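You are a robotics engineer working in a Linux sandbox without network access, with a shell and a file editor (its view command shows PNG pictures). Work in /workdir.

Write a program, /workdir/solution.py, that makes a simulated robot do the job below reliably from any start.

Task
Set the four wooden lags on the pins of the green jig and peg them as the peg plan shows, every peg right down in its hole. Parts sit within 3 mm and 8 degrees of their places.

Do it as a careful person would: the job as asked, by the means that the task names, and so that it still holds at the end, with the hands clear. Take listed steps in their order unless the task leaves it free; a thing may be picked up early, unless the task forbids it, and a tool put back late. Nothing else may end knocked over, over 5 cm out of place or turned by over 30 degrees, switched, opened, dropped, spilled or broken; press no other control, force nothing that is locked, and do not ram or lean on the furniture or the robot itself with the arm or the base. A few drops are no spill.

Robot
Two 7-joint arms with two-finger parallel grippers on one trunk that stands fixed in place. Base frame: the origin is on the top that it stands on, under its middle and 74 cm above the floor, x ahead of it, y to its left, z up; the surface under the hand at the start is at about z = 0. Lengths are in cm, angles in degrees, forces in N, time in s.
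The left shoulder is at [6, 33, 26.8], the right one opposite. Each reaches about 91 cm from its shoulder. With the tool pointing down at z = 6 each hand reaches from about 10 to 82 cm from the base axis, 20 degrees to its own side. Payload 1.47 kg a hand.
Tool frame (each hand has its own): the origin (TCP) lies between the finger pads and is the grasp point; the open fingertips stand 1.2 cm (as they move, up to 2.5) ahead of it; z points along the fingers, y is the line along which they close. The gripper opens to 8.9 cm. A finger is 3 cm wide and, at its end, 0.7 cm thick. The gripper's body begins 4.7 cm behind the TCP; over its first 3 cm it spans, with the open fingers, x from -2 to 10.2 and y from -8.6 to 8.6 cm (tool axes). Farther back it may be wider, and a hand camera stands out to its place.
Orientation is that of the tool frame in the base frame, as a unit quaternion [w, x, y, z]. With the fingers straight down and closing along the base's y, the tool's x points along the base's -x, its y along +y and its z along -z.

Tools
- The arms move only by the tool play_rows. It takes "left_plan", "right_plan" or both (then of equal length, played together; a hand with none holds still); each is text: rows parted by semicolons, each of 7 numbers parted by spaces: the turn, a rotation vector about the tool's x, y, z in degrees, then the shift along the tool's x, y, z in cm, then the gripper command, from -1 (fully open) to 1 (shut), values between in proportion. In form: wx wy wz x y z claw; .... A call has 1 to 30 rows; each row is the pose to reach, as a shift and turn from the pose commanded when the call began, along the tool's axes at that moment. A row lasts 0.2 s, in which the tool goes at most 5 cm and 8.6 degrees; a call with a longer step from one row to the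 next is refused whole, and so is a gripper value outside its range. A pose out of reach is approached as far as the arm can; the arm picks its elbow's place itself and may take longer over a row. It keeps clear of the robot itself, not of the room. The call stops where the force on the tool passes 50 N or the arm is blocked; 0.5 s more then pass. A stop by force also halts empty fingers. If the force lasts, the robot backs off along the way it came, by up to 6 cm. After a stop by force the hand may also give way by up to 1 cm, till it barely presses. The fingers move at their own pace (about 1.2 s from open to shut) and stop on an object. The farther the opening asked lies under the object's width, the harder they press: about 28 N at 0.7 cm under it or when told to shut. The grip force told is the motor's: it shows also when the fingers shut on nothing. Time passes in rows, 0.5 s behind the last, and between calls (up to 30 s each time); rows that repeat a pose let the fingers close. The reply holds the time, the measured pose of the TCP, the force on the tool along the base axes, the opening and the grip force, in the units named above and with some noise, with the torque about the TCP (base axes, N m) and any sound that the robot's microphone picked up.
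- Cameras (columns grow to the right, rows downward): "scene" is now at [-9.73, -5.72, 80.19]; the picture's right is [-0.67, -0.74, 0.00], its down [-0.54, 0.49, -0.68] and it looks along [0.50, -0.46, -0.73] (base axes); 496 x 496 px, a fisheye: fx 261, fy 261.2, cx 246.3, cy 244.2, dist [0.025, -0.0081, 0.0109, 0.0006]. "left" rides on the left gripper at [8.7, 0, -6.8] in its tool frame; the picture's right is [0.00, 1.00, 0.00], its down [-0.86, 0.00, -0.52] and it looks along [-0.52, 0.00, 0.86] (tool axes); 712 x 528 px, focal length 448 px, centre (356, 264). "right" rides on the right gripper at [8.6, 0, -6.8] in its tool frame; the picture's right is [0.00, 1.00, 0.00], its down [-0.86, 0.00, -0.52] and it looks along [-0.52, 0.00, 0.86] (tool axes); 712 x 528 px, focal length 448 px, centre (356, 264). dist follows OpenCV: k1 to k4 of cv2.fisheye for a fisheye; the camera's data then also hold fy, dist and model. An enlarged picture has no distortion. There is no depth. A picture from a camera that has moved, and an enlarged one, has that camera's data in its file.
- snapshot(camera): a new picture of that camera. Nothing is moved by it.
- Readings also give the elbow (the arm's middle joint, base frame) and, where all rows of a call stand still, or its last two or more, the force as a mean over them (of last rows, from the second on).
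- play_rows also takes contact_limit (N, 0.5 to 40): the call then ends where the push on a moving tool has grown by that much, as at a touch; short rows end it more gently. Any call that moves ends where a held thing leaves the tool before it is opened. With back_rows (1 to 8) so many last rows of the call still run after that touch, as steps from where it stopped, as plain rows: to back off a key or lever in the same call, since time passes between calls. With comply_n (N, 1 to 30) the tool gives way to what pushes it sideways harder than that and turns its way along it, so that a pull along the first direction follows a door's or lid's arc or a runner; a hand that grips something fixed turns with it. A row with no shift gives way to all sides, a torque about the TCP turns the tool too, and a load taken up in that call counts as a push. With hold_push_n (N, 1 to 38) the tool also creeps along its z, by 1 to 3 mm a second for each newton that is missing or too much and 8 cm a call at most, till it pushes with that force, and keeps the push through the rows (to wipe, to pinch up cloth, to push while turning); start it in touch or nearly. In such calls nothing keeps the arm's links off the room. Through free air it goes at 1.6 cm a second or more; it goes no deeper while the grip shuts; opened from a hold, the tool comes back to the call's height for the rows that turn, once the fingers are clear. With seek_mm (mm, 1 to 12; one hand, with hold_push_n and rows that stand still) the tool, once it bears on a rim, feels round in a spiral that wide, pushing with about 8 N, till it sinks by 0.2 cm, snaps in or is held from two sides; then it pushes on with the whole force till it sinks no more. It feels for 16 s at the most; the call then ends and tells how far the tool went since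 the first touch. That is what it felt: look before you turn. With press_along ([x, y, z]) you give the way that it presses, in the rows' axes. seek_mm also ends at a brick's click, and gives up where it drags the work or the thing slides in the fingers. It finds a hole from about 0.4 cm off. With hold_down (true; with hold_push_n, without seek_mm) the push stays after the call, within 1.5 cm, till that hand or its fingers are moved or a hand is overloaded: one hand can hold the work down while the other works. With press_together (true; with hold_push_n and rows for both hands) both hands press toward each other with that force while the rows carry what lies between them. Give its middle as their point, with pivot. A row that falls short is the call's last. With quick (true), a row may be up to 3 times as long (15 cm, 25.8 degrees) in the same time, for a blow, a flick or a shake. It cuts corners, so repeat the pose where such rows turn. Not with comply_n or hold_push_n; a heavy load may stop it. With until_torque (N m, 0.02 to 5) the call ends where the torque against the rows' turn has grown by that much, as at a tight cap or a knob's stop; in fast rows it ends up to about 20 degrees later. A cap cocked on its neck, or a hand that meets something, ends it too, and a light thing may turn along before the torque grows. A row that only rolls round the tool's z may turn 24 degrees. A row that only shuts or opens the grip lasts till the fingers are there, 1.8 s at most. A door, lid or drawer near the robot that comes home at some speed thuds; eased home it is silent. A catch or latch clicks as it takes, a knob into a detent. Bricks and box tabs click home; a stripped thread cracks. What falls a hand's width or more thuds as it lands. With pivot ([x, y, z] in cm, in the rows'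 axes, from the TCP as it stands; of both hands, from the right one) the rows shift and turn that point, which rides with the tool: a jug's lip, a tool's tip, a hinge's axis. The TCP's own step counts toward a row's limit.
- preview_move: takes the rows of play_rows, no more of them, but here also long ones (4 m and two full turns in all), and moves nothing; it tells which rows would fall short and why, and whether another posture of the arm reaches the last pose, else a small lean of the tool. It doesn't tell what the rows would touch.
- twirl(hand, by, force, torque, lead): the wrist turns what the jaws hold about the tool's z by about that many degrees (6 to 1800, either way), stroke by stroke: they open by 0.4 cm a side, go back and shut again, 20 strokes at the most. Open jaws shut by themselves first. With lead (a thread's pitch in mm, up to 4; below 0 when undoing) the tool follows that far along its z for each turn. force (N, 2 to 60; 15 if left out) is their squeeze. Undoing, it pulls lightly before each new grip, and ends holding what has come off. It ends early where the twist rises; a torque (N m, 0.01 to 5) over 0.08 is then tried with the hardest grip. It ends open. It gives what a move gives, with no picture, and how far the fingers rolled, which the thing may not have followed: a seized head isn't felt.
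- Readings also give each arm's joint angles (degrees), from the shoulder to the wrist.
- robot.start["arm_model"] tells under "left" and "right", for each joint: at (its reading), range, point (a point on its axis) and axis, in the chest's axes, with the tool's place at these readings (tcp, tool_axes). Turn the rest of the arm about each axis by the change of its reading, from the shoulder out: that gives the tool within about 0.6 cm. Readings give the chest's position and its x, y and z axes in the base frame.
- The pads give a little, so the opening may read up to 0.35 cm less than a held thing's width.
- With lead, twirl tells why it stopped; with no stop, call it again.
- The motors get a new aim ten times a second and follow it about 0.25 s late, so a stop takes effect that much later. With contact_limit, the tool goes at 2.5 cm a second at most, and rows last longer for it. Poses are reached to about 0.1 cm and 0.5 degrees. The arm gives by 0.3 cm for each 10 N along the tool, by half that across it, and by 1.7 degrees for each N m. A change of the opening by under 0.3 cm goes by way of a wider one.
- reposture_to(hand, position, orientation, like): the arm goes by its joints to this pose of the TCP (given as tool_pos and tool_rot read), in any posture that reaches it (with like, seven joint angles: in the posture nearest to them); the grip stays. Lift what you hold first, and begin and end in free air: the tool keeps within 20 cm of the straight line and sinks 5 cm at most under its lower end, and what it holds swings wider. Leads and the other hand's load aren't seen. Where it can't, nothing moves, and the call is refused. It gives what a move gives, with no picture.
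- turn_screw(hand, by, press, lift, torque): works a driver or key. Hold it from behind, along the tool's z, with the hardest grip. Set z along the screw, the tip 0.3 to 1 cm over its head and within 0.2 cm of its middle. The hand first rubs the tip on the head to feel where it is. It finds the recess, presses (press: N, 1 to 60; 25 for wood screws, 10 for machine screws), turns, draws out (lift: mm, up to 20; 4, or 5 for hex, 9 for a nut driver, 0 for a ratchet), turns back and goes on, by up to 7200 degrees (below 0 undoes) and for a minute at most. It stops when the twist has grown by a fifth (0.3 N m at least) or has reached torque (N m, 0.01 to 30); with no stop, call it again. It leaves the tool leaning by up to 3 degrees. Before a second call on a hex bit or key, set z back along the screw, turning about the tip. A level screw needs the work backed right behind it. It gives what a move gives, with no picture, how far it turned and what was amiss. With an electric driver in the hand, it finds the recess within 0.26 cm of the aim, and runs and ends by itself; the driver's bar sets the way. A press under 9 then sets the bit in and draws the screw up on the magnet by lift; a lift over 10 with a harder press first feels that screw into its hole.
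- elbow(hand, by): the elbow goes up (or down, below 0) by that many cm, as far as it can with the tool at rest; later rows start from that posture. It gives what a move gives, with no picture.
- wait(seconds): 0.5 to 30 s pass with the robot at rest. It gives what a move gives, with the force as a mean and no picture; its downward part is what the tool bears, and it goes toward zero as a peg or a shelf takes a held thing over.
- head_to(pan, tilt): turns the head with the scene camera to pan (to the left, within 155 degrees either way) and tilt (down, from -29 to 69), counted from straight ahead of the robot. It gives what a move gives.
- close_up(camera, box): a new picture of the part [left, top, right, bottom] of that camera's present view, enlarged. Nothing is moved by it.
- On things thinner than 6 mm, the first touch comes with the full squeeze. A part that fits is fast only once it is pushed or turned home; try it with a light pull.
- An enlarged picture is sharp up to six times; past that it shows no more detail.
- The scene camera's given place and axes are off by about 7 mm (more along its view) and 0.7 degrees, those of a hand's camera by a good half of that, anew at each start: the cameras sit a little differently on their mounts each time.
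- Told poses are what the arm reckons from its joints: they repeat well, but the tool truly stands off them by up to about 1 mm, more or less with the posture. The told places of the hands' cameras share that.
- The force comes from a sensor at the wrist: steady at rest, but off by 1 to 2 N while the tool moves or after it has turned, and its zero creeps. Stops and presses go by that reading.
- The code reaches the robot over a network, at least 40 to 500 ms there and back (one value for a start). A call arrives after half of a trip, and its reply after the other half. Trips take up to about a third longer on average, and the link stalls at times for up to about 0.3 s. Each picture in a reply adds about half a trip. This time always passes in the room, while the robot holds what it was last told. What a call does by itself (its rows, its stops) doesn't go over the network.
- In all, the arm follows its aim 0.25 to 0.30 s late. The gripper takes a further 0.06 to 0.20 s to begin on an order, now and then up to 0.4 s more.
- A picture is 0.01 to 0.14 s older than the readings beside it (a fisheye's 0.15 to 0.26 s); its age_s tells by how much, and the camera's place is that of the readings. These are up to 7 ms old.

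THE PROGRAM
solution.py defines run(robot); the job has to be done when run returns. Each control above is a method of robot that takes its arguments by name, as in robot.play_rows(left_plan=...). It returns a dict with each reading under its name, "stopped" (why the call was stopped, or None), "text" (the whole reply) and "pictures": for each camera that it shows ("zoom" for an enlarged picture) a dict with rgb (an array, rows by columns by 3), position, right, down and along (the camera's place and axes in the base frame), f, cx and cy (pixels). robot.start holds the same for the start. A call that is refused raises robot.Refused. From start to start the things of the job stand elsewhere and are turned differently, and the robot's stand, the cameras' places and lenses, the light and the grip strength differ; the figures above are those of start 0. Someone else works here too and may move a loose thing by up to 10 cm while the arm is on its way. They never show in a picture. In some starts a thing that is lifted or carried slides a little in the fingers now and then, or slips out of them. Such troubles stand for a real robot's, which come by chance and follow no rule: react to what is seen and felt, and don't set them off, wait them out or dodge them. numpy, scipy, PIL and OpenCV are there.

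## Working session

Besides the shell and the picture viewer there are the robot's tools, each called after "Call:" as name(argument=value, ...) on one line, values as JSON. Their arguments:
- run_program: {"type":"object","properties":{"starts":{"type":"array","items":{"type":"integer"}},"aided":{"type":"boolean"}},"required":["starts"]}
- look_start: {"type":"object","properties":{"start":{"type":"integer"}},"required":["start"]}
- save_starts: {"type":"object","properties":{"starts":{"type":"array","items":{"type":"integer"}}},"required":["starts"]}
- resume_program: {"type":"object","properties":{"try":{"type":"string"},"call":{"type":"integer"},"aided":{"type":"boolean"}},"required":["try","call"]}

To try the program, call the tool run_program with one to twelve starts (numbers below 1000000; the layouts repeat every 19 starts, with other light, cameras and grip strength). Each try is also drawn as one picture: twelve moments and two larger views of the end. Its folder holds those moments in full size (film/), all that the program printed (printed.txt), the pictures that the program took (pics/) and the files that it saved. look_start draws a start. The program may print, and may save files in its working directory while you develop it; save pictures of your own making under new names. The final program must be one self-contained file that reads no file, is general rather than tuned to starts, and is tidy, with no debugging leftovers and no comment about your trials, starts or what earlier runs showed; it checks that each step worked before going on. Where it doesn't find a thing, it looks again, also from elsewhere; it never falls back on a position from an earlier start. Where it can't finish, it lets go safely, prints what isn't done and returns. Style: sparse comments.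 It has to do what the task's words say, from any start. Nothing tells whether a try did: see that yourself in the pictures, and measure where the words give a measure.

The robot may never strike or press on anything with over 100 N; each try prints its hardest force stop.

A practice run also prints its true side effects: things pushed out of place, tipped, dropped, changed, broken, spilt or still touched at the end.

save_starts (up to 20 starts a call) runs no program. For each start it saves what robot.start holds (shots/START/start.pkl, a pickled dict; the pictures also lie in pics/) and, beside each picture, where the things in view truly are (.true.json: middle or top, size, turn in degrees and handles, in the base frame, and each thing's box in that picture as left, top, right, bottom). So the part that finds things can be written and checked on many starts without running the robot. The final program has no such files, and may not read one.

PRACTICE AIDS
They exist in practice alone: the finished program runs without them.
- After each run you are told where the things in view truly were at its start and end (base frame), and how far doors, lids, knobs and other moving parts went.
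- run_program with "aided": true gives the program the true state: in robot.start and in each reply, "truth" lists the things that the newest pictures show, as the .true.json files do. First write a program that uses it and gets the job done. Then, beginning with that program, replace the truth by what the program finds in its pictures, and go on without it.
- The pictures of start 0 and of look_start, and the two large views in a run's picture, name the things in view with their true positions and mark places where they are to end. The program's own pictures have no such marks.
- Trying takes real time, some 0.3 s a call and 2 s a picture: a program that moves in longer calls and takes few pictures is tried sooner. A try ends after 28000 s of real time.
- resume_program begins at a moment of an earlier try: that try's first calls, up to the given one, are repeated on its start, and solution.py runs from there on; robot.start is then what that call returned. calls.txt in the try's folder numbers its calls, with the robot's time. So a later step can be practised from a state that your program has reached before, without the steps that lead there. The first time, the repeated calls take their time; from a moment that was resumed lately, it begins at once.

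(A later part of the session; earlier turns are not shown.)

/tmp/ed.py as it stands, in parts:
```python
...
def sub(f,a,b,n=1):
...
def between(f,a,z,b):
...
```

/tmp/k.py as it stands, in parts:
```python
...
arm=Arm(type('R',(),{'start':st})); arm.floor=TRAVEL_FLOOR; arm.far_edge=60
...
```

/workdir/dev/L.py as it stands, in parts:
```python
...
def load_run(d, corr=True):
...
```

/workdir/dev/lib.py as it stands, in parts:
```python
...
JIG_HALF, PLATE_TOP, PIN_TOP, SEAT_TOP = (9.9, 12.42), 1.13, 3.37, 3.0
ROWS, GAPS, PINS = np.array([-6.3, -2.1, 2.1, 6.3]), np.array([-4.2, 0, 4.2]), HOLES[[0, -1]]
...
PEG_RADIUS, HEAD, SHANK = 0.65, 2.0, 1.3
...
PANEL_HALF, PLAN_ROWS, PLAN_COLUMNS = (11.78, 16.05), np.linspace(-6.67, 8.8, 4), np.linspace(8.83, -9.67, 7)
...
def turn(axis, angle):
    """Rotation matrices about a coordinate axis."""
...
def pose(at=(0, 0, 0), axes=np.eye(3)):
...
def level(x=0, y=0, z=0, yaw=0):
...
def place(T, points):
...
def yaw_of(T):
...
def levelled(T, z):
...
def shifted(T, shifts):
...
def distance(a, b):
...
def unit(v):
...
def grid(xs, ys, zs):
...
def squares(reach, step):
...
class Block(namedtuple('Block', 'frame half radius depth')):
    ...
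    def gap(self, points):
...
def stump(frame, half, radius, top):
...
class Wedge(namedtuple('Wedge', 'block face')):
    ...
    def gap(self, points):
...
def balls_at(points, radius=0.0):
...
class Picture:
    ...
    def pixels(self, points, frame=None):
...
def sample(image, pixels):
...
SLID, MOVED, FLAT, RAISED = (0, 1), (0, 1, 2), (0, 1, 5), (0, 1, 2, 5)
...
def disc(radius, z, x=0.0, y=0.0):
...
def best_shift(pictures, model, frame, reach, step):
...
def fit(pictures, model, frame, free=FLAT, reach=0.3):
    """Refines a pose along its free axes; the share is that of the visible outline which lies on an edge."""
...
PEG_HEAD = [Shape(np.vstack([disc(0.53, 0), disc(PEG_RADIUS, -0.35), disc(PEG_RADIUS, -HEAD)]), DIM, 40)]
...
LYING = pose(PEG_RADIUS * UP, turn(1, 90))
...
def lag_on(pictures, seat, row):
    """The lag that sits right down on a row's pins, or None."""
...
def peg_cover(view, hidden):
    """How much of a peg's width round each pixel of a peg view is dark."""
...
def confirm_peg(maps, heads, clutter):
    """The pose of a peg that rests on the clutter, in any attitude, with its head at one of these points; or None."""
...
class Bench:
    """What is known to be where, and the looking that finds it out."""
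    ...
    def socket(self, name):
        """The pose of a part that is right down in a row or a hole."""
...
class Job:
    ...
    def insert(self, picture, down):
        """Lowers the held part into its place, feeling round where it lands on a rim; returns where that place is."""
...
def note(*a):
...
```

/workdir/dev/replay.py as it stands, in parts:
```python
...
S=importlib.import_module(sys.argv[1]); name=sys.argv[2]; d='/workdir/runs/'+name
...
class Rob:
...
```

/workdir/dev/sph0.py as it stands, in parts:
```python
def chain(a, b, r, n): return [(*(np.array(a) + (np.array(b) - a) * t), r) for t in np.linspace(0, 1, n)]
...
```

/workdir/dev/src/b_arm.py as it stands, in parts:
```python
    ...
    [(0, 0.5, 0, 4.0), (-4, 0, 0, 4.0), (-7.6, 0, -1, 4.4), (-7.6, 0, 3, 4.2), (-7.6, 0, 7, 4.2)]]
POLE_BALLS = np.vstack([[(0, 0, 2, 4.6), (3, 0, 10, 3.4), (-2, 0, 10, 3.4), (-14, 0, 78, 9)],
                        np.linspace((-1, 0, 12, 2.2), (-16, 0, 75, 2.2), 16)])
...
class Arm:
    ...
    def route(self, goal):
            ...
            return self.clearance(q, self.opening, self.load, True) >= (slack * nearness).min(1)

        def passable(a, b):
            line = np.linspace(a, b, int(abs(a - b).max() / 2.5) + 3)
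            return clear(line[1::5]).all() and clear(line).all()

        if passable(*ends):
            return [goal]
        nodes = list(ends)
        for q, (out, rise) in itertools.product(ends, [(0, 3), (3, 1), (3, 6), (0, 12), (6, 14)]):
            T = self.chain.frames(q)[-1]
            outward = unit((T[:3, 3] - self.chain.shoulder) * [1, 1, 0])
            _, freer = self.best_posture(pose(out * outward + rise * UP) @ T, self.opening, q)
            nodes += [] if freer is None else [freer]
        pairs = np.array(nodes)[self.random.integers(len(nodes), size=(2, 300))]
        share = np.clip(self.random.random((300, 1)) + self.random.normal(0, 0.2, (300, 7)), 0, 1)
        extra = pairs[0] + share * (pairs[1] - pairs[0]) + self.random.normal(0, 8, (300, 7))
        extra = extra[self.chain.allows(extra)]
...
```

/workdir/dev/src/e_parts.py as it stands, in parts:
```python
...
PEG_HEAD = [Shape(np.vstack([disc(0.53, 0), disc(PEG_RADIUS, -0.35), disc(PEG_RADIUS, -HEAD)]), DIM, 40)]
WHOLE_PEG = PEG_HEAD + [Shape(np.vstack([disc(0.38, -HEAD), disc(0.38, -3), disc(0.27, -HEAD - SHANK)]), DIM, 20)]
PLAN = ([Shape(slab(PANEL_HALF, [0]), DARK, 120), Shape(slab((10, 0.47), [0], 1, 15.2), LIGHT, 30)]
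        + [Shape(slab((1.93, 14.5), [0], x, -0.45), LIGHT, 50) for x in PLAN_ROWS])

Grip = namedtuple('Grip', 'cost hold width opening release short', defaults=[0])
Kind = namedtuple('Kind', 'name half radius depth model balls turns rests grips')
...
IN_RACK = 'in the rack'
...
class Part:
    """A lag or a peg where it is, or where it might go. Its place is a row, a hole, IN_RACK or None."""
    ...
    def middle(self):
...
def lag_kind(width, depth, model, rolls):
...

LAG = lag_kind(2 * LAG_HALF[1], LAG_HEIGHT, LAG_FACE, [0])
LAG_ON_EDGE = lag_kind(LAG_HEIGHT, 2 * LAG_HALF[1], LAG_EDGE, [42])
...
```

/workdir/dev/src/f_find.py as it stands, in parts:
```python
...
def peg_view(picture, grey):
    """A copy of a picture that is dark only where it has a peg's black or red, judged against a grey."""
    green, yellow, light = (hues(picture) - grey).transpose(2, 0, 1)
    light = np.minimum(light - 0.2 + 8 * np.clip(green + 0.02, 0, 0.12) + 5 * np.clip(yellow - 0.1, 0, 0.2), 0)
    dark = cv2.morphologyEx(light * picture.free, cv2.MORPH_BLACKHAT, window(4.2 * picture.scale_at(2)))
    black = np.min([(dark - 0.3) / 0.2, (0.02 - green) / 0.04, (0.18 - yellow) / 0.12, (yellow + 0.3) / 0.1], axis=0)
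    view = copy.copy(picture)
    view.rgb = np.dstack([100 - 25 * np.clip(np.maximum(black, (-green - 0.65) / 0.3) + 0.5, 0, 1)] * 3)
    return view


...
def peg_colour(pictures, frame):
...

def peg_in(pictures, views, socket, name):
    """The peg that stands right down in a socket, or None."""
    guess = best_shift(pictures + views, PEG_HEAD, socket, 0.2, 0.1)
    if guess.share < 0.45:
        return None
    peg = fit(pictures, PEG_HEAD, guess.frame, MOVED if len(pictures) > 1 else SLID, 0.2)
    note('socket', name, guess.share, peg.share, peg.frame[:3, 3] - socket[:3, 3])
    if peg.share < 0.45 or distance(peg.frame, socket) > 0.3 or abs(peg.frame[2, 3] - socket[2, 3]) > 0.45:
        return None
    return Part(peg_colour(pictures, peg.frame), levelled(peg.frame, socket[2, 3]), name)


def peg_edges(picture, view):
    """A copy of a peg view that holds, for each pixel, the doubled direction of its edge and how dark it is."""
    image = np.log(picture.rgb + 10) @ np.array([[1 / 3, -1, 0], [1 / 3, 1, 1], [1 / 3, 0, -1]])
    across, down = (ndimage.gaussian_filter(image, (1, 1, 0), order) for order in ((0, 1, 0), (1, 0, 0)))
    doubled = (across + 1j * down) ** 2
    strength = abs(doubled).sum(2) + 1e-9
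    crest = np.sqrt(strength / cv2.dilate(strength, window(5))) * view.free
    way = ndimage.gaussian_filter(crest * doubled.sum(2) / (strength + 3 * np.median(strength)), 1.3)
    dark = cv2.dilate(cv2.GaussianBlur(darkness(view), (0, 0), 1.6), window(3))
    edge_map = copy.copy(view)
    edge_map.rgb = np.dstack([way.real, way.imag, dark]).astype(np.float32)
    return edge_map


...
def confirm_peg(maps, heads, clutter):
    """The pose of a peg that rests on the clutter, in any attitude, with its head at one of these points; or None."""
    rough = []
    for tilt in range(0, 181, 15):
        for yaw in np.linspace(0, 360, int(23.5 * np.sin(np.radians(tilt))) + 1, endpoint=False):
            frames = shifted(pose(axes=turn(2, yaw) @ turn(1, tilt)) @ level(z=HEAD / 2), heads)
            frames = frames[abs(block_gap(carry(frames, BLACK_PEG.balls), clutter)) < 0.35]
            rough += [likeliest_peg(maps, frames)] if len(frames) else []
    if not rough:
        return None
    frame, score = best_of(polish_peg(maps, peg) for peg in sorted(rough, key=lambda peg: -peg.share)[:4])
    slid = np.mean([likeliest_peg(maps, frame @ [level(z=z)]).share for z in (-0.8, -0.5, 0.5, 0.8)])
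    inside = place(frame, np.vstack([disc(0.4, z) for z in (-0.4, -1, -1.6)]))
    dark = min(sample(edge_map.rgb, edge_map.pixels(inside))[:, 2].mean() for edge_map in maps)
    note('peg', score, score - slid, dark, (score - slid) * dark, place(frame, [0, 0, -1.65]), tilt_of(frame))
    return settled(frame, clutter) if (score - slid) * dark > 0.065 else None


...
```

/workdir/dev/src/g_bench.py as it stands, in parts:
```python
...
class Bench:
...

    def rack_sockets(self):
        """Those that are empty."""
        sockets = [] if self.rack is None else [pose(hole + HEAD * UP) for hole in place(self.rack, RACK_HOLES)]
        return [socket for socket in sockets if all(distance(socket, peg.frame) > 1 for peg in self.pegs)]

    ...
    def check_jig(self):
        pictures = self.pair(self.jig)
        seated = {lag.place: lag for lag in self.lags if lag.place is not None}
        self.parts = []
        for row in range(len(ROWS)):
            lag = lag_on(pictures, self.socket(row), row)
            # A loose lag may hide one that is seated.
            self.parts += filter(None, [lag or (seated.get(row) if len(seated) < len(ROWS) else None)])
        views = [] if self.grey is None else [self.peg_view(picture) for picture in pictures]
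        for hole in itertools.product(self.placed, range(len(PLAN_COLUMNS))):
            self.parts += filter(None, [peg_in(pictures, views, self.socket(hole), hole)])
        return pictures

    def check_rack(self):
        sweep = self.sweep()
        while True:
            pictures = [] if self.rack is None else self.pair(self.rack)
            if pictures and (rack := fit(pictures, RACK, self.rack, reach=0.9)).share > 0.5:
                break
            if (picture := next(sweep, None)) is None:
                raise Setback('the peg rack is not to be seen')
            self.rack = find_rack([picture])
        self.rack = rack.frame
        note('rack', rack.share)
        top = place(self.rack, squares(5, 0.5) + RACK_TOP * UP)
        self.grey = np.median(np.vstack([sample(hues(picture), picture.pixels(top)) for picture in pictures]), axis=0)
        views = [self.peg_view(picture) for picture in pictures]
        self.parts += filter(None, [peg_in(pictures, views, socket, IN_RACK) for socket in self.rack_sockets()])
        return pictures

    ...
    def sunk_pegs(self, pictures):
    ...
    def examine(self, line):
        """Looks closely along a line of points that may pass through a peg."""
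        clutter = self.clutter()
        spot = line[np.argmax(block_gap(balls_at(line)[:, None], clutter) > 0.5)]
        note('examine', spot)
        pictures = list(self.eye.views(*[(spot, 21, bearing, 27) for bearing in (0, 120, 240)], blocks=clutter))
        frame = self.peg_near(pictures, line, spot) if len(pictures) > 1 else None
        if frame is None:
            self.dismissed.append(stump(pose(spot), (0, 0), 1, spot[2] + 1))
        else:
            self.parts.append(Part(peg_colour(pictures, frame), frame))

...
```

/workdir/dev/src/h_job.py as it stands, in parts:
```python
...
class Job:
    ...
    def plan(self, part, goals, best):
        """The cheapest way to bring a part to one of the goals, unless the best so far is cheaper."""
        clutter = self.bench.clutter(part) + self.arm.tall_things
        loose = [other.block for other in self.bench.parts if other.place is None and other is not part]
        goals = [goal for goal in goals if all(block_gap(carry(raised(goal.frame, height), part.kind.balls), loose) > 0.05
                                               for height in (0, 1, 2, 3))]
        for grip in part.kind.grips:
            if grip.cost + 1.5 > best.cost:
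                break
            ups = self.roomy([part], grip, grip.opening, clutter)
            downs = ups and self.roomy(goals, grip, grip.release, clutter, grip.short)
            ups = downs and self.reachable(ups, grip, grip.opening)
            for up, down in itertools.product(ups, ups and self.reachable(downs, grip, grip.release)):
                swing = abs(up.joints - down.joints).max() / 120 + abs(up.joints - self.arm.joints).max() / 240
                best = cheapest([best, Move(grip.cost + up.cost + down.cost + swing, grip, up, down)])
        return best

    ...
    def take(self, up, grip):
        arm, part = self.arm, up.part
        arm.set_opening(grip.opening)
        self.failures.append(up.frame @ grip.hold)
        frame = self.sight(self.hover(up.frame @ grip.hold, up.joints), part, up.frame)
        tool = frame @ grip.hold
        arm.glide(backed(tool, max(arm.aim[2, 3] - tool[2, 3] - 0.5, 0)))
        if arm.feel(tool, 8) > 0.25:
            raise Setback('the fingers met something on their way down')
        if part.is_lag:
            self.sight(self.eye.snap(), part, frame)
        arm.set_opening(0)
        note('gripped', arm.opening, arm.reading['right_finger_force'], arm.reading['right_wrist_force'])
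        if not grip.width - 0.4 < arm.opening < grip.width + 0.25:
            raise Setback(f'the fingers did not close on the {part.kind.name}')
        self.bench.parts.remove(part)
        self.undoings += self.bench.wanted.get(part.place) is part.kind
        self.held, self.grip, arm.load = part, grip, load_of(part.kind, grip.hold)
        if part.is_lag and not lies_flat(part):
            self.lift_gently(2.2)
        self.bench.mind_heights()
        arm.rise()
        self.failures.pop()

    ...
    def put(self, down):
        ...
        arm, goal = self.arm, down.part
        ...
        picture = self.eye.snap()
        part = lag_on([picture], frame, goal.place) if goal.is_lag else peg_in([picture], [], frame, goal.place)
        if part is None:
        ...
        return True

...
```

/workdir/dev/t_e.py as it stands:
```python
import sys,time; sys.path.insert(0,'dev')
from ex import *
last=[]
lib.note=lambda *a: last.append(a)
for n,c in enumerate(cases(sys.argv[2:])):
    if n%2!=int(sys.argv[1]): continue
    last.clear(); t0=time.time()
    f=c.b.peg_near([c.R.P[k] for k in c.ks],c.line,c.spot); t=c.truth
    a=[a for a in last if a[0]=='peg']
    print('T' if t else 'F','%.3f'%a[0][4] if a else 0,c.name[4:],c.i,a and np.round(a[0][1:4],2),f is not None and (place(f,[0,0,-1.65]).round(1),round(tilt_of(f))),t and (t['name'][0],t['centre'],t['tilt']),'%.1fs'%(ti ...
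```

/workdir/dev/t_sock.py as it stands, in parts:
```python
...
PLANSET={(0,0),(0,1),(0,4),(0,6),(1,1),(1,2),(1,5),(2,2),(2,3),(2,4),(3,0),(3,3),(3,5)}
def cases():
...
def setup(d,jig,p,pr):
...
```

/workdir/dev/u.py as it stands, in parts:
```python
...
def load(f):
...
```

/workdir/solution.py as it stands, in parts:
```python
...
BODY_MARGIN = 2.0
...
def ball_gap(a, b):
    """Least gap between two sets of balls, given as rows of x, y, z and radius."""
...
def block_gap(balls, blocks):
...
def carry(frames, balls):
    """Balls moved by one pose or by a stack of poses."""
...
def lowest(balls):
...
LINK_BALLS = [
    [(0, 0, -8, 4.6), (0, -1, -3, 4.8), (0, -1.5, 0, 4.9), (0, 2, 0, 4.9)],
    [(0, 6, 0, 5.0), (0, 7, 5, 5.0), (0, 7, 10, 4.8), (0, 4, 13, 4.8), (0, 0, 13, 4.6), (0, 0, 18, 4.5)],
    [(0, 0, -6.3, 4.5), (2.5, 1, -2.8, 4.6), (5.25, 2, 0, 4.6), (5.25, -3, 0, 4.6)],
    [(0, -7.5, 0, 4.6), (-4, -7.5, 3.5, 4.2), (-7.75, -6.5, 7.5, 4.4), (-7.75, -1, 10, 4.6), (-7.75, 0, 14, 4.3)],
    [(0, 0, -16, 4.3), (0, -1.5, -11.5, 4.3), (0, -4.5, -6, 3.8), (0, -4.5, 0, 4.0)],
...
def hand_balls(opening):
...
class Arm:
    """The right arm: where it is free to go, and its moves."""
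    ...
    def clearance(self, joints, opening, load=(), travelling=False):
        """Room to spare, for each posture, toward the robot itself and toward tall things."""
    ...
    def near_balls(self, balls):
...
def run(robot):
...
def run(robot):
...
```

```bash
cd /workdir; cat > /tmp/a.py <<'E'
import sys,re,os; sys.path.insert(0,'/workdir/dev')
from t_sock import *
cols=[(0,-1,0),(0,-1,0.5),(0,-1.5,1.2),(0,-2,2)]
for c in cases():
    R,b,ps,rp=setup(*c)
    N=open(c[0]+'/notes.txt').read().splitlines()
    hole=None; T=[];F=[]
    for l in N:
        if 'MOVE' in l:
            m=re.search(r'-> \((\d), (\d)\)',l); hole=(int(m[1]),int(m[2])) if m else None
        elif hole and ('] socket' in l or 'does not seem' in l):
            p=R.P[int(re.search(r' p(\d+)\]',l)[1])]
            def sc(h):
                o=[]
                for col in cols:
                    M=[PEG_HEAD[0]._replace(colour=col)]
                    g=best_shift([p],M,b.socket(h),0.2,0.1); o+=[g.share,fit([p],M,g.frame,SLID,0.2).share]
                return o
            T.append(sc(hole))
            F+=[sc((hole[0],k)) for k in (hole[1]-1,hole[1]+1) if 0<=k<7 and (hole[0],k) not in PLANSET]
            hole=None
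        elif 'SETBACK' in l: hole=None
    print(c[0][14:],len(T),np.min(T,0).round(2),np.max(F,0).round(2))
E
python3 /tmp/a.py
```

```text
017_start2 13 [0.67 0.85 0.61 0.85 0.7  0.7  0.76 0.72] [0.6  0.53 0.56 0.53 0.57 0.6  0.59 0.53]
018_start100 13 [0.61 0.7  0.6  0.68 0.73 0.68 0.79 0.68] [0.42 0.44 0.43 0.44 0.45 0.44 0.46 0.44]
018_start101 13 [0.63 0.55 0.57 0.6  0.68 0.6  0.73 0.78] [0.71 0.72 0.65 0.62 0.68 0.77 0.7  0.85]
018_start102 13 [0.72 0.82 0.68 0.85 0.77 0.85 0.8  0.82] [0.77 0.57 0.72 0.57 0.75 0.57 0.76 0.54]
018_start103 13 [0.55 0.7  0.49 0.7  0.57 0.7  0.66 0.68] [0.39 0.58 0.4  0.58 0.42 0.58 0.45 0.67]
018_start104 13 [0.65 0.78 0.57 0.72 0.67 0.72 0.73 0.72] [0.89 0.75 0.82 0.75 0.88 0.75 0.91 0.75]
018_start105 13 [0.41 0.6  0.41 0.52 0.57 0.6  0.69 0.68] [0.91 0.9  0.87 1.   0.94 1.   0.97 1.  ]
018_start106 13 [0.64 0.75 0.54 0.78 0.62 0.8  0.67 0.78] [0.74 0.88 0.72 0.88 0.75 0.88 0.77 0.88]
018_start107 13 [0.66 0.65 0.61 0.7  0.72 0.68 0.76 0.65] [0.58 0.6  0.55 0.47 0.56 0.52 0.58 0.52]
018_start108 15 [0.41 0.68 0.42 0.68 0.55 0.65 0.66 0.72] [0.76 0.95 0.67 0.75 0.74 0.75 0.78 0.81]
018_start109 13 [0.69 0.78 0.64 0.78 0.73 0.72 0.79 0.68] [0.66 0.8  0.69 0.8  0.74 0.8  0.8  0.67]
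```

```bash
cd /workdir; cat runs/01[5-8]_*/notes.txt | grep "] socket" | python3 -c "
import sys,re,numpy as np
J=[];K=[]
for l in sys.stdin:
    v=np.array(re.search(r'\[([^\[]*)\]\s*$',l)[1].split(),float)
    if v[2]!=0: (K if 'rack' in l else J).append(v)
for A in (J,K):
    A=np.array(A); print(len(A),np.percentile(A[:,2],[0,1,10,50,90,99,100]).round(2),np.percentile(np.hypot(A[:,0],A[:,1]),[50,99,100]).round(2))
"; sed -n '1,400p' runs/018_start109/notes.txt | grep -B3 -A6 "cannot get over" | cut -c1-250;  grep -B3 -A2 "black peg is not where" runs/018_start108/notes.txt | cut -c1-250
```

```text
965 [-0.32 -0.21 -0.13 -0.05  0.04  0.09  0.12] [0.03 0.06 0.09]
811 [-0.32 -0.26 -0.18 -0.07  0.01  0.08  0.1 ] [0.01 0.1  0.16]
[65s c38 p17] peg 0.35 0.17 0.79606754 0.14 [  2.73 -57.71   1.58] 0.56
[65s c38 p17] STOCK 0 l[18.  -6.4  0.7]t0 l[23.8  0.3  0.7]t0 l[11.3 -2.9  0.7]t0 l[32.7 -2.5  0.7]t0 b[  2.7 -57.7   1.6]t0 rack 12 undone 17
[65s c38 p17] MOVE lag [23.76  0.3   0.7 ] -> 0 [ 16.79 -32.96   2.3 ] cost 7.68 grip 5.40 [-7.46  0.    1.66] [ 53. -25.  13. 165. -13.  77. 160.]
[76s c39 p17] SETBACK the hand cannot get over the place
[95s c45 p19] seat 0 0.06 0.69 -0.06
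[95s c45 p19] seat 1 0.05 0.36 -0.10
[95s c45 p19] seat 2 0.04 0.36 -0.13
[95s c45 p19] seat 3 0.06 0.32 -0.07
[102s c49 p21] guess True True [18.1  -6.45  0.7 ] 89.90
[102s c49 p21] guess True True [23.84  0.31  0.7 ] -86.39
[730s c453 p129] socket (1, 5) 0.54 0.95 [0.03 0.01 0.  ]
[730s c453 p129] MOVE black peg [ 19.5  -11.57   2.84] -> None [26.38 -6.29  0.65] cost 10.95 grip 10.50 [-2.12 -0.   -2.76] [ 72.  13.   2. 130. -32.  74. 154.]
[736s c456 p130] sight -0.01 [0.03 0.15 0.  ]
[736s c456 p130] SETBACK the black peg is not where it was
[744s c462 p132] seat 0 0.69 0.10 0.12
[744s c462 p132] seat 1 0.78 0.08 0.12
```

```bash
cd /workdir; cat dev/t_plan.py; cat dev/t_mc.py; grep -E "card|calibrated" runs/018_start109/notes.txt; python3 - <<'E'
import pickle
L=pickle.load(open('/workdir/runs/018_start109/log.pkl','rb'))
for e in L['log'][30:47]:
    print(e['n'],e['name'],e.get('out',{}).get('right_joint angles'),e.get('out',{}).get('right_tool_pos'),e.get('refused'))
E
```

```text
import os; os.environ['OMP_NUM_THREADS']=os.environ['OPENBLAS_NUM_THREADS']='1'
import sys,glob,re,time; sys.path.insert(0,'dev')
from L import *
from multiprocessing import Pool
RUNS={0:'010',1:'010',**{k:'012' for k in range(2,12)},12:'013',13:'013',14:'013',16:'013',15:'014',17:'014',18:'014'}
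def setup(s):
    f=f'/tmp/bench{s}.pkl'
    R=load_run(f'{RUNS[s]}_start{s}',corr=False)
    job=Job(R.arm.robot); job.eye=job.bench.eye=R.eye; b=job.bench; arm=job.arm
    arm.robot.play_rows=lambda **k: R.log[0]['out']; arm.park_left()
    it=iter(range(1,R.n+1)); R.eye.look=lambda *a,**k: R.P[next(it)]
    pics=b.get_bearings()
    for p in pics[::-1]:
        for g in lags_by_holes(p):
            if lies_flat(g) and not any(same_lag(p,l,g) for l in b.lags): b.parts.append(g)
    for k,fr in enumerate(b.rack_sockets()):
        if k not in (12,14): b.parts.append(Part(RED_PEG if k==13 else BLACK_PEG,fr,IN_RACK))
    return job
def play(job,n=24):
    b=job.bench; out=''
    for _ in range(n):
        t0=time.process_time(); m=job.next_move(); dt=time.process_time()-t0
        if m is None: break
        out+=f" {str(m.down.part.place).replace(' ','')}:{m.cost:.0f}g{m.grip.cost:.0f}"+(f'[{dt:.0f}s]' if dt>1.5 else '')
        b.parts.remove(m.up.part); b.parts.append(Part(m.up.part.kind if m.up.part.kind is not LAG_ON_EDGE else LAG,m.down.part.frame if m.up.part.kind is not LAG_ON_EDGE else levelled(m.down.part.frame,1.4),m.down.part.place))
    return out+f' undone {b.undone()}'
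def one(s):
    job=setup(s); return f'{s} jy{job.bench.jig[1,3]:.0f} lags{len(job.bench.lags)}'+play(job)
if __name__=='__main__':
    with Pool(2) as P:
        for s in P.imap(one,[int(a) for a in sys.argv[1:]] or range(19)): print(s,flush=True)
from t_plan import *
def state(s,npegs=6):
    job=setup(s); b=job.bench
    b.parts=[p for p in b.parts if not p.is_lag]
    for r in range(4): b.parts.append(Part(LAG,b.socket(r),r))
    play(job,npegs); return job
def feasible(job,peg):
    cl=job.bench.clutter(peg)+job.arm.tall_things
    for g in peg.kind.grips:
        ups=job.roomy([peg],g,g.opening,cl)
        if ups and job.reachable(ups,g,g.opening): return g.cost
    if hasattr(job,'plan_push') and job.plan_push(peg) is not None: return 99
    return None
def mc(s):
    job=state(s); b=job.bench; rng=np.random.default_rng(s); out=[]; cl=b.clutter()
    while len(out)<450:
        x,y=rng.uniform(-15,15),rng.uniform(-31,16)
        for z in (0,PLATE_TOP,RACK_TOP,SEAT_TOP):
            f=b.jig@level(x,y,z,rng.uniform(0,360))@level(1.3)@LYING
            balls=carry(f,BLACK_PEG.balls)
            if block_gap(balls,cl+job.arm.stands)>-0.02 and block_gap(balls[1:2],cl)<0.02 and (z or block_gap(balls,cl[1:])<2.5):
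                p=Part(BLACK_PEG,f); out.append((f,feasible(job,p))); break
    return [(k.frame,k.half,k.radius) for k in cl[1:]+job.arm.stands[:2]],out
def draw(cl,out):
    im=np.full((1000,640,3),255,np.uint8); y0=cl[0][0][1,3]+18
    px=lambda q:np.int32(np.c_[(q[:,0]-6)*19,(y0-q[:,1])*19])
    for f,h,r in cl:
        cv2.polylines(im,[px(place(f,disc(r,0) if r else slab(h,[0])[[0,1,3,2,0]]))],True,(0,0,0),1,cv2.LINE_AA)
    for f,c in out:
        q=px(place(f,[[0,0,0],[0,0,-3.3]])); col=(255,0,0) if c is None else (0,170,0) if c<9 else (0,190,190) if c<11 else (0,0,255) if c<90 else (255,160,0)
        cv2.polylines(im,[q],False,col,2 if c is None else 1,cv2.LINE_AA); dots(im,q[:1],col,3)
    print(np.mean([c is None for _,c in out])); return im
if __name__=='__main__':
    with Pool(2) as P: save([draw(*r) for r in P.map(mc,[int(a) for a in sys.argv[1:]])])
[14s c9 p4] card [ 42.69 -36.82  13.88] -5.44 00b 01b 04b 06r 11b 12b 15b 22b 23b 24b 30b 33b 35b 
[28s c15 p7] calibrated 0.85 [ 23.09 -32.98] -0.11 [-0.35  0.06  0.44 -0.33  0.07  0.13]
31 reposture_to [-28.7, -13.4, -26.4, 146.5, -26.4, 68.0, 141.1] [16.13, -60.11, 13.0] None
32 reposture_to [-25.6, 8.0, -21.2, 147.6, -37.6, 74.9, 159.7] [9.75, -57.74, 8.3] None
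33 snapshot None None None
34 reposture_to [-75.1, -17.2, -11.7, 151.0, -12.1, 65.7, 156.1] [4.45, -58.71, 12.4] None
35 reposture_to [-100.0, -35.6, -0.1, 167.1, -3.6, 52.0, 142.3] [0.89, -56.62, 11.76] None
36 snapshot None None None
37 reposture_to [-76.6, -4.4, -7.8, 142.8, -18.0, 66.6, 99.8] [2.92, -62.14, 10.94] None
38 snapshot None None None
39 play_rows [-76.6, -4.5, -7.8, 142.9, -18.0, 66.6, 99.9] [2.91, -62.12, 10.94] None
40 play_rows [-76.4, -5.5, -7.9, 140.3, -17.6, 69.9, 99.0] [3.0, -62.87, 12.77] None
41 reposture_to [27.9, -22.1, 1.4, 143.2, -17.8, 89.9, 130.2] [28.52, -29.11, 20.88] None
42 play_rows [27.8, -22.1, 1.4, 143.2, -17.7, 89.9, 130.1] [28.55, -29.14, 20.87] None
43 snapshot None None None
44 reposture_to [27.9, -56.3, 12.9, 161.1, -9.6, 92.7, 157.4] [20.06, -29.56, 21.41] None
45 snapshot None None None
46 reposture_to [-61.7, -41.5, -1.1, 142.1, -31.8, 84.7, 102.0] [6.55, -61.5, 31.63] None
47 snapshot None None None
```

```bash
cd /workdir; cp runs/018_start109/solution.py dev/sol_018.py; cat > /tmp/rp.py <<'E'
import sys,re
src=open('/workdir/dev/replay.py').read().split("out=[]")[0]
sys.argv=['x','sol_018','018_start109']
exec(src)
rt=S.Arm.route
def route(self,goal):
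    r=rt(self,goal)
    if not r:
        st={k:v for k,v in self.__dict__.items() if k not in('robot',)}
        pickle.dump((st,goal),open('/tmp/route.pkl','wb')); print('saved',self.joints,goal,self.floor); os._exit(0)
    return r
S.Arm.route=route
os.makedirs('/tmp/rp_'+name,exist_ok=True); os.chdir('/tmp/rp_'+name)
S.run(Rob())
E
python3 -u /tmp/rp.py; cat > /tmp/a.py <<'E'
import sys,pickle; sys.path.insert(0,'/workdir/dev')
from sol_018 import *
np.set_printoptions(precision=1,suppress=True,linewidth=200)
st,goal=pickle.load(open('/tmp/route.pkl','rb'))
a=Arm.__new__(Arm); a.__dict__.update(st)
print(a.clearance(np.linspace(a.joints,goal,40),a.opening,a.load,True))
T=a.chain.frames(goal)[-1]; print(T, a.opening)
import sol_018
def parts(joints):
    self=a; opening=a.opening
    frames = self.chain.frames(joints)
    links = [carry(frame, balls) for frame, balls in zip(frames, LINK_BALLS)]
    hand = carry(frames[-1], hand_balls(opening))
    inner, limbs = np.concatenate(links[:2], 1), np.concatenate(links[1:], 1)
    outer = np.concatenate([links[4][:, 2:], links[5], hand], 1)
    whole = np.concatenate([limbs, hand], 1)
    return np.array([block_gap(outer, self.stands) - BODY_MARGIN, ball_gap(outer, inner) - BODY_MARGIN,
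                ball_gap(whole, self.near_balls(whole)) - BODY_MARGIN, block_gap(whole, self.tall_things) - 1,
                lowest(limbs) - 8, self.far_edge - (whole[..., 0] + whole[..., 3]).max(1),lowest(hand)-a.floor])
print(parts(np.linspace(a.joints,goal,20)))
E
python3 /tmp/a.py
```

```text
saved [-76.6  -4.5  -7.8 142.9 -18.   66.6  99.9] [ 84.38221412  37.87459608 -12.90686622  90.89931352  -6.81924683
  91.37828978 160.        ] 5.6
[  1.7   1.8   1.9   2.    2.    2.1   2.1   0.1  -2.1  -4.   -2.6  -2.   -0.4  -2.7  -4.8  -6.7  -8.5 -10.1 -11.4 -12.5 -13.4 -14.  -14.4 -14.5 -14.3 -13.8 -13.1 -12.  -10.7  -9.1  -7.2  -5.   -2.6
   0.1   1.1   1.    0.9   0.8   0.6   0.5]
[[ 0.  -1.   0.  23.3]
 [-0.7 -0.1 -0.7  7.7]
 [ 0.7  0.  -0.7  8.8]
 [ 0.   0.   0.   1. ]] 3.96
[[ 17.3  18.2  19.2  20.1  21.1  22.   22.8  23.6  24.4  25.1  25.9  26.7  27.4  28.1  28.9  29.6  30.3  23.6  15.1   6.7]
 [ 17.9  18.9  19.9  21.   21.9  22.8  23.3  23.8  24.2  24.7  25.2  25.6  26.   26.4  26.9  27.2  27.6  28.   28.3  28.6]
 [ 25.8  25.4  24.5  23.6  22.7  21.9  21.2  20.6  20.1  19.7  19.2  18.8  18.6  18.4  18.1  17.8  17.5  17.2  14.    6.7]
 [  3.3   2.7   2.6   2.   -2.6  -2.2   0.4  -2.8  -5.5  -6.7  -7.6  -8.1  -7.9  -5.9  -1.2   3.1   8.3  13.7  19.5  25.3]
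 [ 13.8  13.8  13.8  13.8  13.8  13.8  13.8  13.8  13.8  13.7  13.4  13.1  12.8  12.5  12.1  11.7  11.2  10.8  10.3   9.7]
 [ 30.   26.7  20.8  15.    9.3   3.8  -1.1  -5.5  -9.2 -12.  -13.8 -14.5 -14.  -12.4  -9.5  -5.5  -0.3   5.9  11.9  18. ]
 [  1.7   1.9   2.    2.2   2.2   2.3   2.3   2.3   2.3   2.3   2.2   2.1   2.    1.8   1.7   1.5   1.3   1.    0.8   0.5]]
```

```bash
cd /workdir; python3 - <<'E'
import sys; sys.path.insert(0,'/workdir/dev')
from ed import *
sub('b_arm.py',"        nodes = list(ends)\n","        nodes = [*ends, *(np.r_[q[0], DRAWN_IN, q[6]] for q in ends)]\n")
sub('b_arm.py',"POLE_BALLS = np.vstack","DRAWN_IN = (-30, 0, 135, 0, 75)\nPOLE_BALLS = np.vstack")
sub('f_find.py',"light - 0.2 + 8","light - 0.15 + 8")
sub('f_find.py',"(score - slid) * dark > 0.065","(score - slid) * dark > 0.07")
between('f_find.py',"def peg_in(","def peg_edges(",'''def peg_in(pictures, socket, name):
    """The peg that stands in a socket, or None. One that is not right down counts as loose."""
    for model in (PEG_HEAD, GLINTING_HEAD):
        guess = best_shift(pictures, model, socket, 0.2, 0.1)
        if guess.share < 0.45:
            continue
        frame, share = fit(pictures, model, guess.frame, MOVED if len(pictures) > 1 else SLID, 0.2)
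        proud = frame[2, 3] - socket[2, 3]
        note('socket', name, guess.share, share, frame[:3, 3] - socket[:3, 3])
        if share > 0.45 and distance(frame, socket) < 0.3 and -0.5 < proud < SHANK:
            kind = peg_colour(pictures, frame)
            return Part(kind, frame) if proud > 0.25 else Part(kind, levelled(frame, socket[2, 3]), name)
    return None


''')
sub('e_parts.py',"WHOLE_PEG = ","GLINTING_HEAD = [PEG_HEAD[0]._replace(colour=(0, -2, 2))]\nWHOLE_PEG = ")
sub('g_bench.py','''        views = [] if self.grey is None else [self.peg_view(picture) for picture in pictures]
        for hole in itertools.product(self.placed, range(len(PLAN_COLUMNS))):
            self.parts += filter(None, [peg_in(pictures, views, self.socket(hole), hole)])
''','''        self.parts += filter(None, [peg_in(pictures, self.socket(hole), hole) for hole in self.empty_holes()])
''')
sub('g_bench.py','''        views = [self.peg_view(picture) for picture in pictures]
        self.parts += filter(None, [peg_in(pictures, views, socket, IN_RACK) for socket in self.rack_sockets()])
''','''        self.parts += filter(None, [peg_in(pictures, socket, IN_RACK) for socket in self.rack_sockets()])
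''')
sub('g_bench.py','''    def rack_sockets(self):
''','''    def empty_holes(self):
        holes = itertools.product(range(len(ROWS)), range(len(PLAN_COLUMNS)))
        return [hole for hole in holes if hole[0] in self.placed and hole not in self.placed]

    def rack_sockets(self):
''')
sub('h_job.py',"peg_in([picture], [], frame, goal.place)","peg_in([picture], frame, goal.place)")
E
cat dev/ed.py; grep -n "def peg_edges" -B3 -A2 dev/src/f_find.py
```

```text
import re
def sub(f,a,b,n=1):
    p='/workdir/dev/src/'+f; s=open(p).read()
    assert s.count(a)>=1,(f,a)
    assert n is None or s.count(a)==n,(f,a,s.count(a))
    open(p,'w').write(s.replace(a,b))
def between(f,a,z,b):
    p='/workdir/dev/src/'+f; s=open(p).read()
    assert s.count(a)==1,(f,a,s.count(a))
    i=s.index(a); j=s.index(z,i) if z else len(s)
    open(p,'w').write(s[:i]+b+s[j:])
286-    return None
287-
288-
289:def peg_edges(picture, view):
290-    """A copy of a peg view that holds, for each pixel, the doubled direction of its edge and how dark it is."""
291-    image = np.log(picture.rgb + 10) @ np.array([[1 / 3, -1, 0], [1 / 3, 1, 1], [1 / 3, 0, -1]])
```

```bash
cd /workdir; python3 - <<'E'
import sys; sys.path.insert(0,'/workdir/dev')
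from ed import *
between('g_bench.py',"        frame = self.peg_near(pictures, line, spot) if",None,'''        peg = self.peg_near(pictures, line, spot) if len(pictures) > 1 else None
        if peg is None:
            self.dismissed.append(stump(pose(spot), (0, 0), 1, spot[2] + 1))
        else:
            self.parts.append(peg)

    def peg_near(self, pictures, line, spot):
        """A peg in a hole, loose, or sunk between two lags; else None."""
        sockets = [(self.socket(hole), hole) for hole in self.empty_holes()]
        for socket, name in sockets + [(socket, IN_RACK) for socket in self.rack_sockets()]:
            if distance(socket, pose(spot)) < 1.5 and (peg := peg_in(pictures, socket, name)):
                return peg
        clutter = self.clutter()
        heads = np.unique((np.vstack([point + squares(1.4, 0.2) for point in line]) * 5).round(), axis=0) / 5
        heads = heads[block_gap(balls_at(heads)[:, None], clutter + self.arm.stands) > 0.4]
        cover = sum(sample(peg_cover(self.peg_view(picture), 0.6), picture.pixels(heads)) for picture in pictures)
        frame = confirm_peg([self.peg_edges(p) for p in pictures], heads[np.argsort(-cover)[:1200]], clutter)
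        for point in self.sunk_pegs(pictures) if frame is None else ():
            if norm((point - spot)[:2]) < 2.5:
                frame = level(*point[:2], PLATE_TOP, yaw_of(self.jig) + 90) @ level(HEAD / 2) @ LYING
        return None if frame is None else Part(peg_colour(pictures, frame), frame)
''')
s=open('/workdir/dev/t_e.py').read().replace("; t=c.truth\n","; t=c.truth\n    if f and (f.place or any(a[0]=='socket' for a in last)): print('SOCK',f.place,[a for a in last if a[0]=='socket'],t)\n    f=f.frame if f else None\n")
open('/workdir/dev/t_e.py','w').write(s)
E
python3 dev/build.py; (python3 dev/t_e.py 0 > /tmp/e0.txt & python3 dev/t_e.py 1 > /tmp/e1.txt; wait); grep -h SOCK /tmp/e[01].txt; for v in ""; do echo T $(cat /tmp/e0$v.txt /tmp/e1$v.txt | grep ^T | cut -d' ' -f2 | sort -n| head -12);  echo F $(cat /tmp/e0$v.txt /tmp/e1$v.txt | grep ^F | cut -d' ' -f2 | sort -rn| head -12); done
python3 - <<'E'
import glob,os,pickle,re
for d in sorted(glob.glob('/workdir/runs/0*_start*')):
    if not os.path.exists(d+'/notes.txt') or not os.path.exists(d+'/log.pkl'): continue
    N=open(d+'/notes.txt').read()
    if 'INJECT' in N: continue
    L=pickle.load(open(d+'/log.pkl','rb'))['log']
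    N=N.splitlines(); n=0
    for i,l in enumerate(N):
        if 'slipped' in l:
            c=int(re.search(r' c(\d+)',l)[1]); e=L[c-1]; mv=[m for m in N[:i] if 'MOVE' in m][-1]; st=[m for m in N[i:] if 'STOCK' in m][:1]
            print(d[14:],e['name'],e['out']['right_tool_pos'],re.sub(' +',' ',mv)[:75],'=>',st and re.sub(' +',' ',st[0])[15:110]); n+=1
    if not n: print(d[14:],'-',end='; ')
E
```

```text
1854 lines
SOCK (0, 5) [('socket', (0, 5), np.float64(0.48949094613393146), np.float64(0.4666666666666667), array([-0.   , -0.246, -0.099]))] {'name': 'black peg', 'centre': [17.6, -42.9, 3.7], 'size': [1.3, 1.3, 3.3], 'yaw': -93.0, 'tilt': 90, 'foot_top_z': [2.8, 4.5]}
T 0 0.091 0.104 0.117 0.127 0.137 0.138 0.143 0.149 0.152 0.158 0.185
F 0.059 0.050 0.046 0.046 0.046 0.041 0.032 0.030 0.030 0.020 0.020 0.019
008_start0 -; 008_start1 -; 008_start2 -; 009_start0 -; 009_start1 -; 010_start0 -; 010_start1 -; 010_start2 -; 010_start3 -; 010_start4 -; 010_start5 -; 011_start4 -; 011_start5 -; 012_start10 -; Traceback (most recent call last):
  File "<stdin>", line 10, in <module>
IndexError: list index out of range
```

```bash
cd /workdir; cat > /tmp/a.py <<'E'
import sys,re,os; sys.path.insert(0,'/workdir/dev')
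from t_sock import *
A=[]
for d in sorted(glob.glob('/workdir/runs/01[5-8]*_start*')):
    N=open(d+'/notes.txt').read().splitlines()
    cal=[l for l in N if '] calibrated' in l]
    m=re.search(r'calibrated \S+ \[\s*(\S+)\s+(\S+?)\s*\] (\S+)',cal[-1]); jig=level(float(m[1]),float(m[2]),0,float(m[3]))
    R=load_run(d)
    for l,l2 in zip(N[1:],N):
        if '] seat 3' in l and '] seat 2' in l2:
            p=int(re.search(r' p(\d+)\]',l)[1]); b=Bench(R.arm,R.eye); b.jig=jig; ps=[R.P[p-1],R.P[p]]
            for row in range(4): b.parts+=filter(None,[lag_on(ps,b.socket(row),row)])
            for h in b.empty_holes():
                o=[]
                for M in (PEG_HEAD,GLINTING_HEAD):
                    g=best_shift(ps,M,b.socket(h),0.2,0.1)
                    if g.share>0.3:
                        f=fit(ps,M,g.frame,MOVED,0.2); o.append([g.share,f.share,distance(f.frame,b.socket(h)),f.frame[2,3]-5])
                if o: A.append((max(min(x[0],x[1]) for x in o),d[14:],p,h,np.round(o,2).tolist()))
A.sort()
print(len(A))
for a in A:
    if 0.33<a[0]<0.75: print(*a[1:],a[3] in PLANSET)
E
time python3 /tmp/a.py
```

```text
1026
016_start2 152 (2, 6) [[0.34, 0.48, 0.37, -0.41]] False
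017_start7 52 (1, 2) [[0.32, 0.42, 0.24, 0.48], [0.37, 0.36, 0.3, 0.04]] True
016_start0 90 (1, 6) [[0.42, 0.38, 0.26, 0.06]] False
016_start5 45 (0, 5) [[0.54, 0.51, 0.3, -0.39], [0.58, 0.48, 0.31, -0.52]] False
017_start2 102 (2, 4) [[0.57, 0.78, 0.04, -0.01], [0.62, 0.74, 0.04, -0.02]] True
016_start0 72 (1, 5) [[0.65, 0.68, 0.27, 0.12], [0.62, 0.7, 0.3, 0.17]] True
018_start108 97 (0, 6) [[0.69, 0.91, 0.04, -0.19], [0.67, 0.72, 0.03, -0.21]] True
016_start1 206 (2, 4) [[0.62, 0.84, 0.04, -0.2], [0.69, 0.71, 0.03, -0.18]] True
018_start103 70 (0, 6) [[0.66, 0.74, 0.07, 0.08], [0.71, 0.82, 0.04, -0.09]] True
017_start1 208 (0, 6) [[0.7, 0.79, 0.01, -0.13], [0.71, 0.84, 0.01, -0.15]] True
017_start1 95 (0, 6) [[0.71, 0.88, 0.02, -0.14], [0.66, 0.76, 0.01, -0.12]] True
016_start1 365 (3, 5) [[0.67, 0.84, 0.03, -0.09], [0.72, 0.75, 0.02, -0.03]] True
017_start1 201 (0, 6) [[0.71, 0.81, 0.04, -0.11], [0.72, 0.82, 0.03, -0.05]] True
018_start100 70 (0, 6) [[0.72, 0.86, 0.03, -0.07], [0.72, 0.84, 0.02, -0.04]] True
017_start1 181 (2, 4) [[0.73, 0.99, 0.03, -0.11], [0.72, 0.86, 0.04, -0.14]] True
017_start1 151 (0, 6) [[0.73, 0.82, 0.06, -0.03], [0.66, 0.75, 0.06, 0.05]] True
016_start1 206 (3, 5) [[0.69, 0.8, 0.01, -0.12], [0.73, 0.81, 0.05, -0.18]] True
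016_start1 206 (2, 3) [[0.69, 0.89, 0.01, -0.14], [0.73, 0.89, 0.02, -0.21]] True
018_start103 70 (2, 4) [[0.6, 0.82, 0.03, -0.24], [0.73, 0.86, 0.04, -0.24]] True
017_start1 181 (0, 6) [[0.73, 0.91, 0.04, -0.12], [0.68, 0.85, 0.01, -0.18]] True
018_start108 97 (3, 5) [[0.64, 0.78, 0.02, -0.09], [0.74, 0.86, 0.01, -0.18]] True
017_start1 128 (0, 6) [[0.74, 0.89, 0.06, -0.01], [0.68, 0.8, 0.05, 0.04]] True
017_start1 111 (0, 6) [[0.74, 0.89, 0.03, -0.16], [0.69, 0.86, 0.01, -0.12]] True
018_start105 82 (2, 3) [[0.65, 0.72, 0.05, -0.15], [0.74, 0.75, 0.06, -0.21]] True
018_start105 75 (0, 1) [[0.73, 0.88, 0.02, -0.13], [0.75, 0.8, 0.03, -0.18]] True
real	1m9.189s
user	1m7.635s
sys	0m0.407s
```

```bash
cd /workdir; cat > dev/slips.py <<'E'
import glob,os,pickle,re,sys
for d in sorted(glob.glob(f'/workdir/runs/{sys.argv[1]}*_start*')):
    if not os.path.exists(d+'/notes.txt') or not os.path.exists(d+'/log.pkl'): continue
    N=open(d+'/notes.txt').read()
    if 'INJECT' in N: continue
    L={e['n']:e for e in pickle.load(open(d+'/log.pkl','rb'))['log']}
    N=N.splitlines(); n=0
    for i,l in enumerate(N):
        if 'slipped' in l and l.startswith('['):
            c=int(re.search(r' c(\d+)',l)[1]); e=L.get(c); mv=[m for m in N[:i] if 'MOVE' in m][-1:]; st=[m for m in N[i:] if 'STOCK' in m][:1]
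            print(d[14:],e and (e['name'],e['out']['right_tool_pos']),mv and re.sub(' +',' ',mv[0])[:75],'=>',st and re.sub(' +',' ',st[0])[15:110]); n+=1
E
python3 dev/slips.py 0
```

```text
012_start11 ('reposture_to', [16.79, -25.01, 9.26]) [] => []
012_start9 ('play_rows', [15.0, 2.74, 9.11]) [] => []
012_start9 ('reposture_to', [29.29, -31.27, 10.65]) [] => []
014_start13 ('play_rows', [39.16, -6.24, 8.5]) [] => []
014_start18 ('reposture_to', [21.06, -31.94, 9.18]) [] => []
015_start11 ('play_rows', [18.8, -5.81, 10.01]) [168s c94 p36] MOVE lag [18.77 -6.26 0.7 ] -> 2 [ 25.11 -33. 2.3 ] cost 2.3 =>  STOCK 0 l[ 10.6 -15.5 0.7]t0 l[15.7 -6.4 1.3]t42 b[ 4. -50.4 1.7]t0 rack 12 undone 15
018_start101 ('play_rows', [18.49, -15.8, 9.84]) [155s c79 p27] MOVE lag [ 18.48 -15.84 0.7 ] -> 3 [ 29.3 -43. 2.3] cost 3.2 =>  STOCK 0 l[ 18.1 -15.8 0.7]t0 b[ 5.1 -69.7 1.6]t0 rack 12 undone 14
018_start107 ('play_rows', [16.25, -68.72, 10.59]) [381s c249 p62] MOVE black peg [ 17.03 -68.49 2.15] -> (3, 3) [ 29.24 -43.0 =>  STOCK 0 rack 2 undone 2
018_start109 ('reposture_to', [25.87, -36.73, 10.77]) [430s c250 p73] MOVE black peg [ 17.03 -54.53 2.15] -> (2, 4) [ 25.2 -35.31 =>  STOCK 0 b[ 18.3 -53.5 3.5]t0 rack 4 undone 5
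```

```bash
cd /workdir; cp -r dev/src dev/src_v3; python3 - <<'E'
import sys; sys.path.insert(0,'/workdir/dev')
from ed import *
sub('f_find.py',"share > 0.45 and distance(frame, socket) < 0.3 and","share > 0.55 and distance(frame, socket) < 0.21 and")
sub('e_parts.py',"Grip = namedtuple('Grip', 'cost hold width opening release short', defaults=[0])","Grip = namedtuple('Grip', 'cost hold width opening release short slack', defaults=[0, 0])")
sub('e_parts.py',"PLAN = (","""PEG_SKIN = np.vstack([disc(radius, -depth)[::2] for radius, depths in (
    (0.27, [0, 3.3]), (0.53, [0]), (PEG_RADIUS, np.linspace(0.35, HEAD, 7)), (0.38, [2.4, 2.7, 3])) for depth in depths])
PLAN = (""")
sub('e_parts.py',"LAG = lag_kind(",'''def pinched(skins):
    """Whether the pads would hold a body fast, for each set of its surface points in the tool frame."""
    x, y, z = np.moveaxis(skins, -1, 0)
    beyond = np.max([abs(x) - 1.5, z - 2.5, (abs(x) + z - 3.75) / 2 ** 0.5], axis=0)
    slope = 0.3 * np.maximum(beyond + 0.2, 0) + 0.1 * norm((skins - skins.mean(1, keepdims=True))[..., ::2], axis=2)
    contacts = np.arange(len(skins)), np.argmax([y - slope, -y - slope], axis=2)
    return (beyond[contacts] < -0.05).all(0) & (unit(np.subtract(*skins[contacts]))[:, 1] > 0.9)


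def makeshift_grips(peg, yaw, clutter):
    """Grips for a peg in a tight spot: the fingers stand as the room allows, not as the peg lies."""
    clutter, grips = sorted(clutter, key=lambda block: block.gap(peg.middle)), []
    for swing, lean in itertools.product(range(0, 360, 15), np.arange(-60, 61, 7.5)):
        tool = pose(peg.middle, turn(2, yaw + swing) @ turn(0, 180) @ turn(1, lean))
        skin = place(inv(tool) @ peg.frame, PEG_SKIN)
        width = np.ptp(skin[:, 1])
        opening = round(width + 0.9, 1)
        shifts = grid(np.arange(-2.4, 2.5, 0.12), [width / 2 - skin[:, 1].max()], np.arange(1.2, 3.6, 0.12))
        hands = carry(shifted(tool, -shifts @ tool[:3, :3].T), hand_balls(opening))
        for block in clutter:
            clear = block_gap(hands, [block]) > 0.08
            shifts, hands = shifts[clear], hands[clear]
        room = np.minimum(block_gap(hands, clutter), 0.25) * pinched(skin + shifts[:, None])
        if room.any():
            costs = np.where(room > 0, 15 - 8 * room + 4 * (lowest(hands) - peg.middle[2]).clip(-0.5), np.inf)
            hold = inv(peg.frame) @ tool @ pose(-shifts[costs.argmin()])
            grips.append(Grip(costs.min() + 2, hold, 2.1, opening, max(opening, 4), slack=1.2))
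    yield from sorted(grips, key=lambda grip: grip.cost)[:40]


LAG = lag_kind(''')
sub('h_job.py',"        for grip in part.kind.grips:\n","""        makeshifts = [] if part.is_lag or part.place else makeshift_grips(part, yaw_of(self.bench.jig), clutter)
        for grip in itertools.chain(part.kind.grips, makeshifts if goals and goals[0].place is None else []):
""")
sub('h_job.py',"if not grip.width - 0.4 < arm.opening < grip.width + 0.25:","if not -0.4 - grip.slack < arm.opening - grip.width < 0.25 + grip.slack:")
s=open('/workdir/dev/t_mc.py').read().replace("for g in peg.kind.grips:","for g in itertools.chain(peg.kind.grips,makeshift_grips(peg,yaw_of(job.bench.jig),cl)):").replace("return g.cost","return 99 if g.slack else g.cost").replace("<450","<250")
open('/workdir/dev/t_mc.py','w').write(s)
E
python3 dev/build.py; cd /workdir; time python3 dev/t_mc.py 2 4
```

```text
1887 lines
Still running in the background as job /tmp/bash_jobs.1000/09e1a486bf5e (pid 5980).
```

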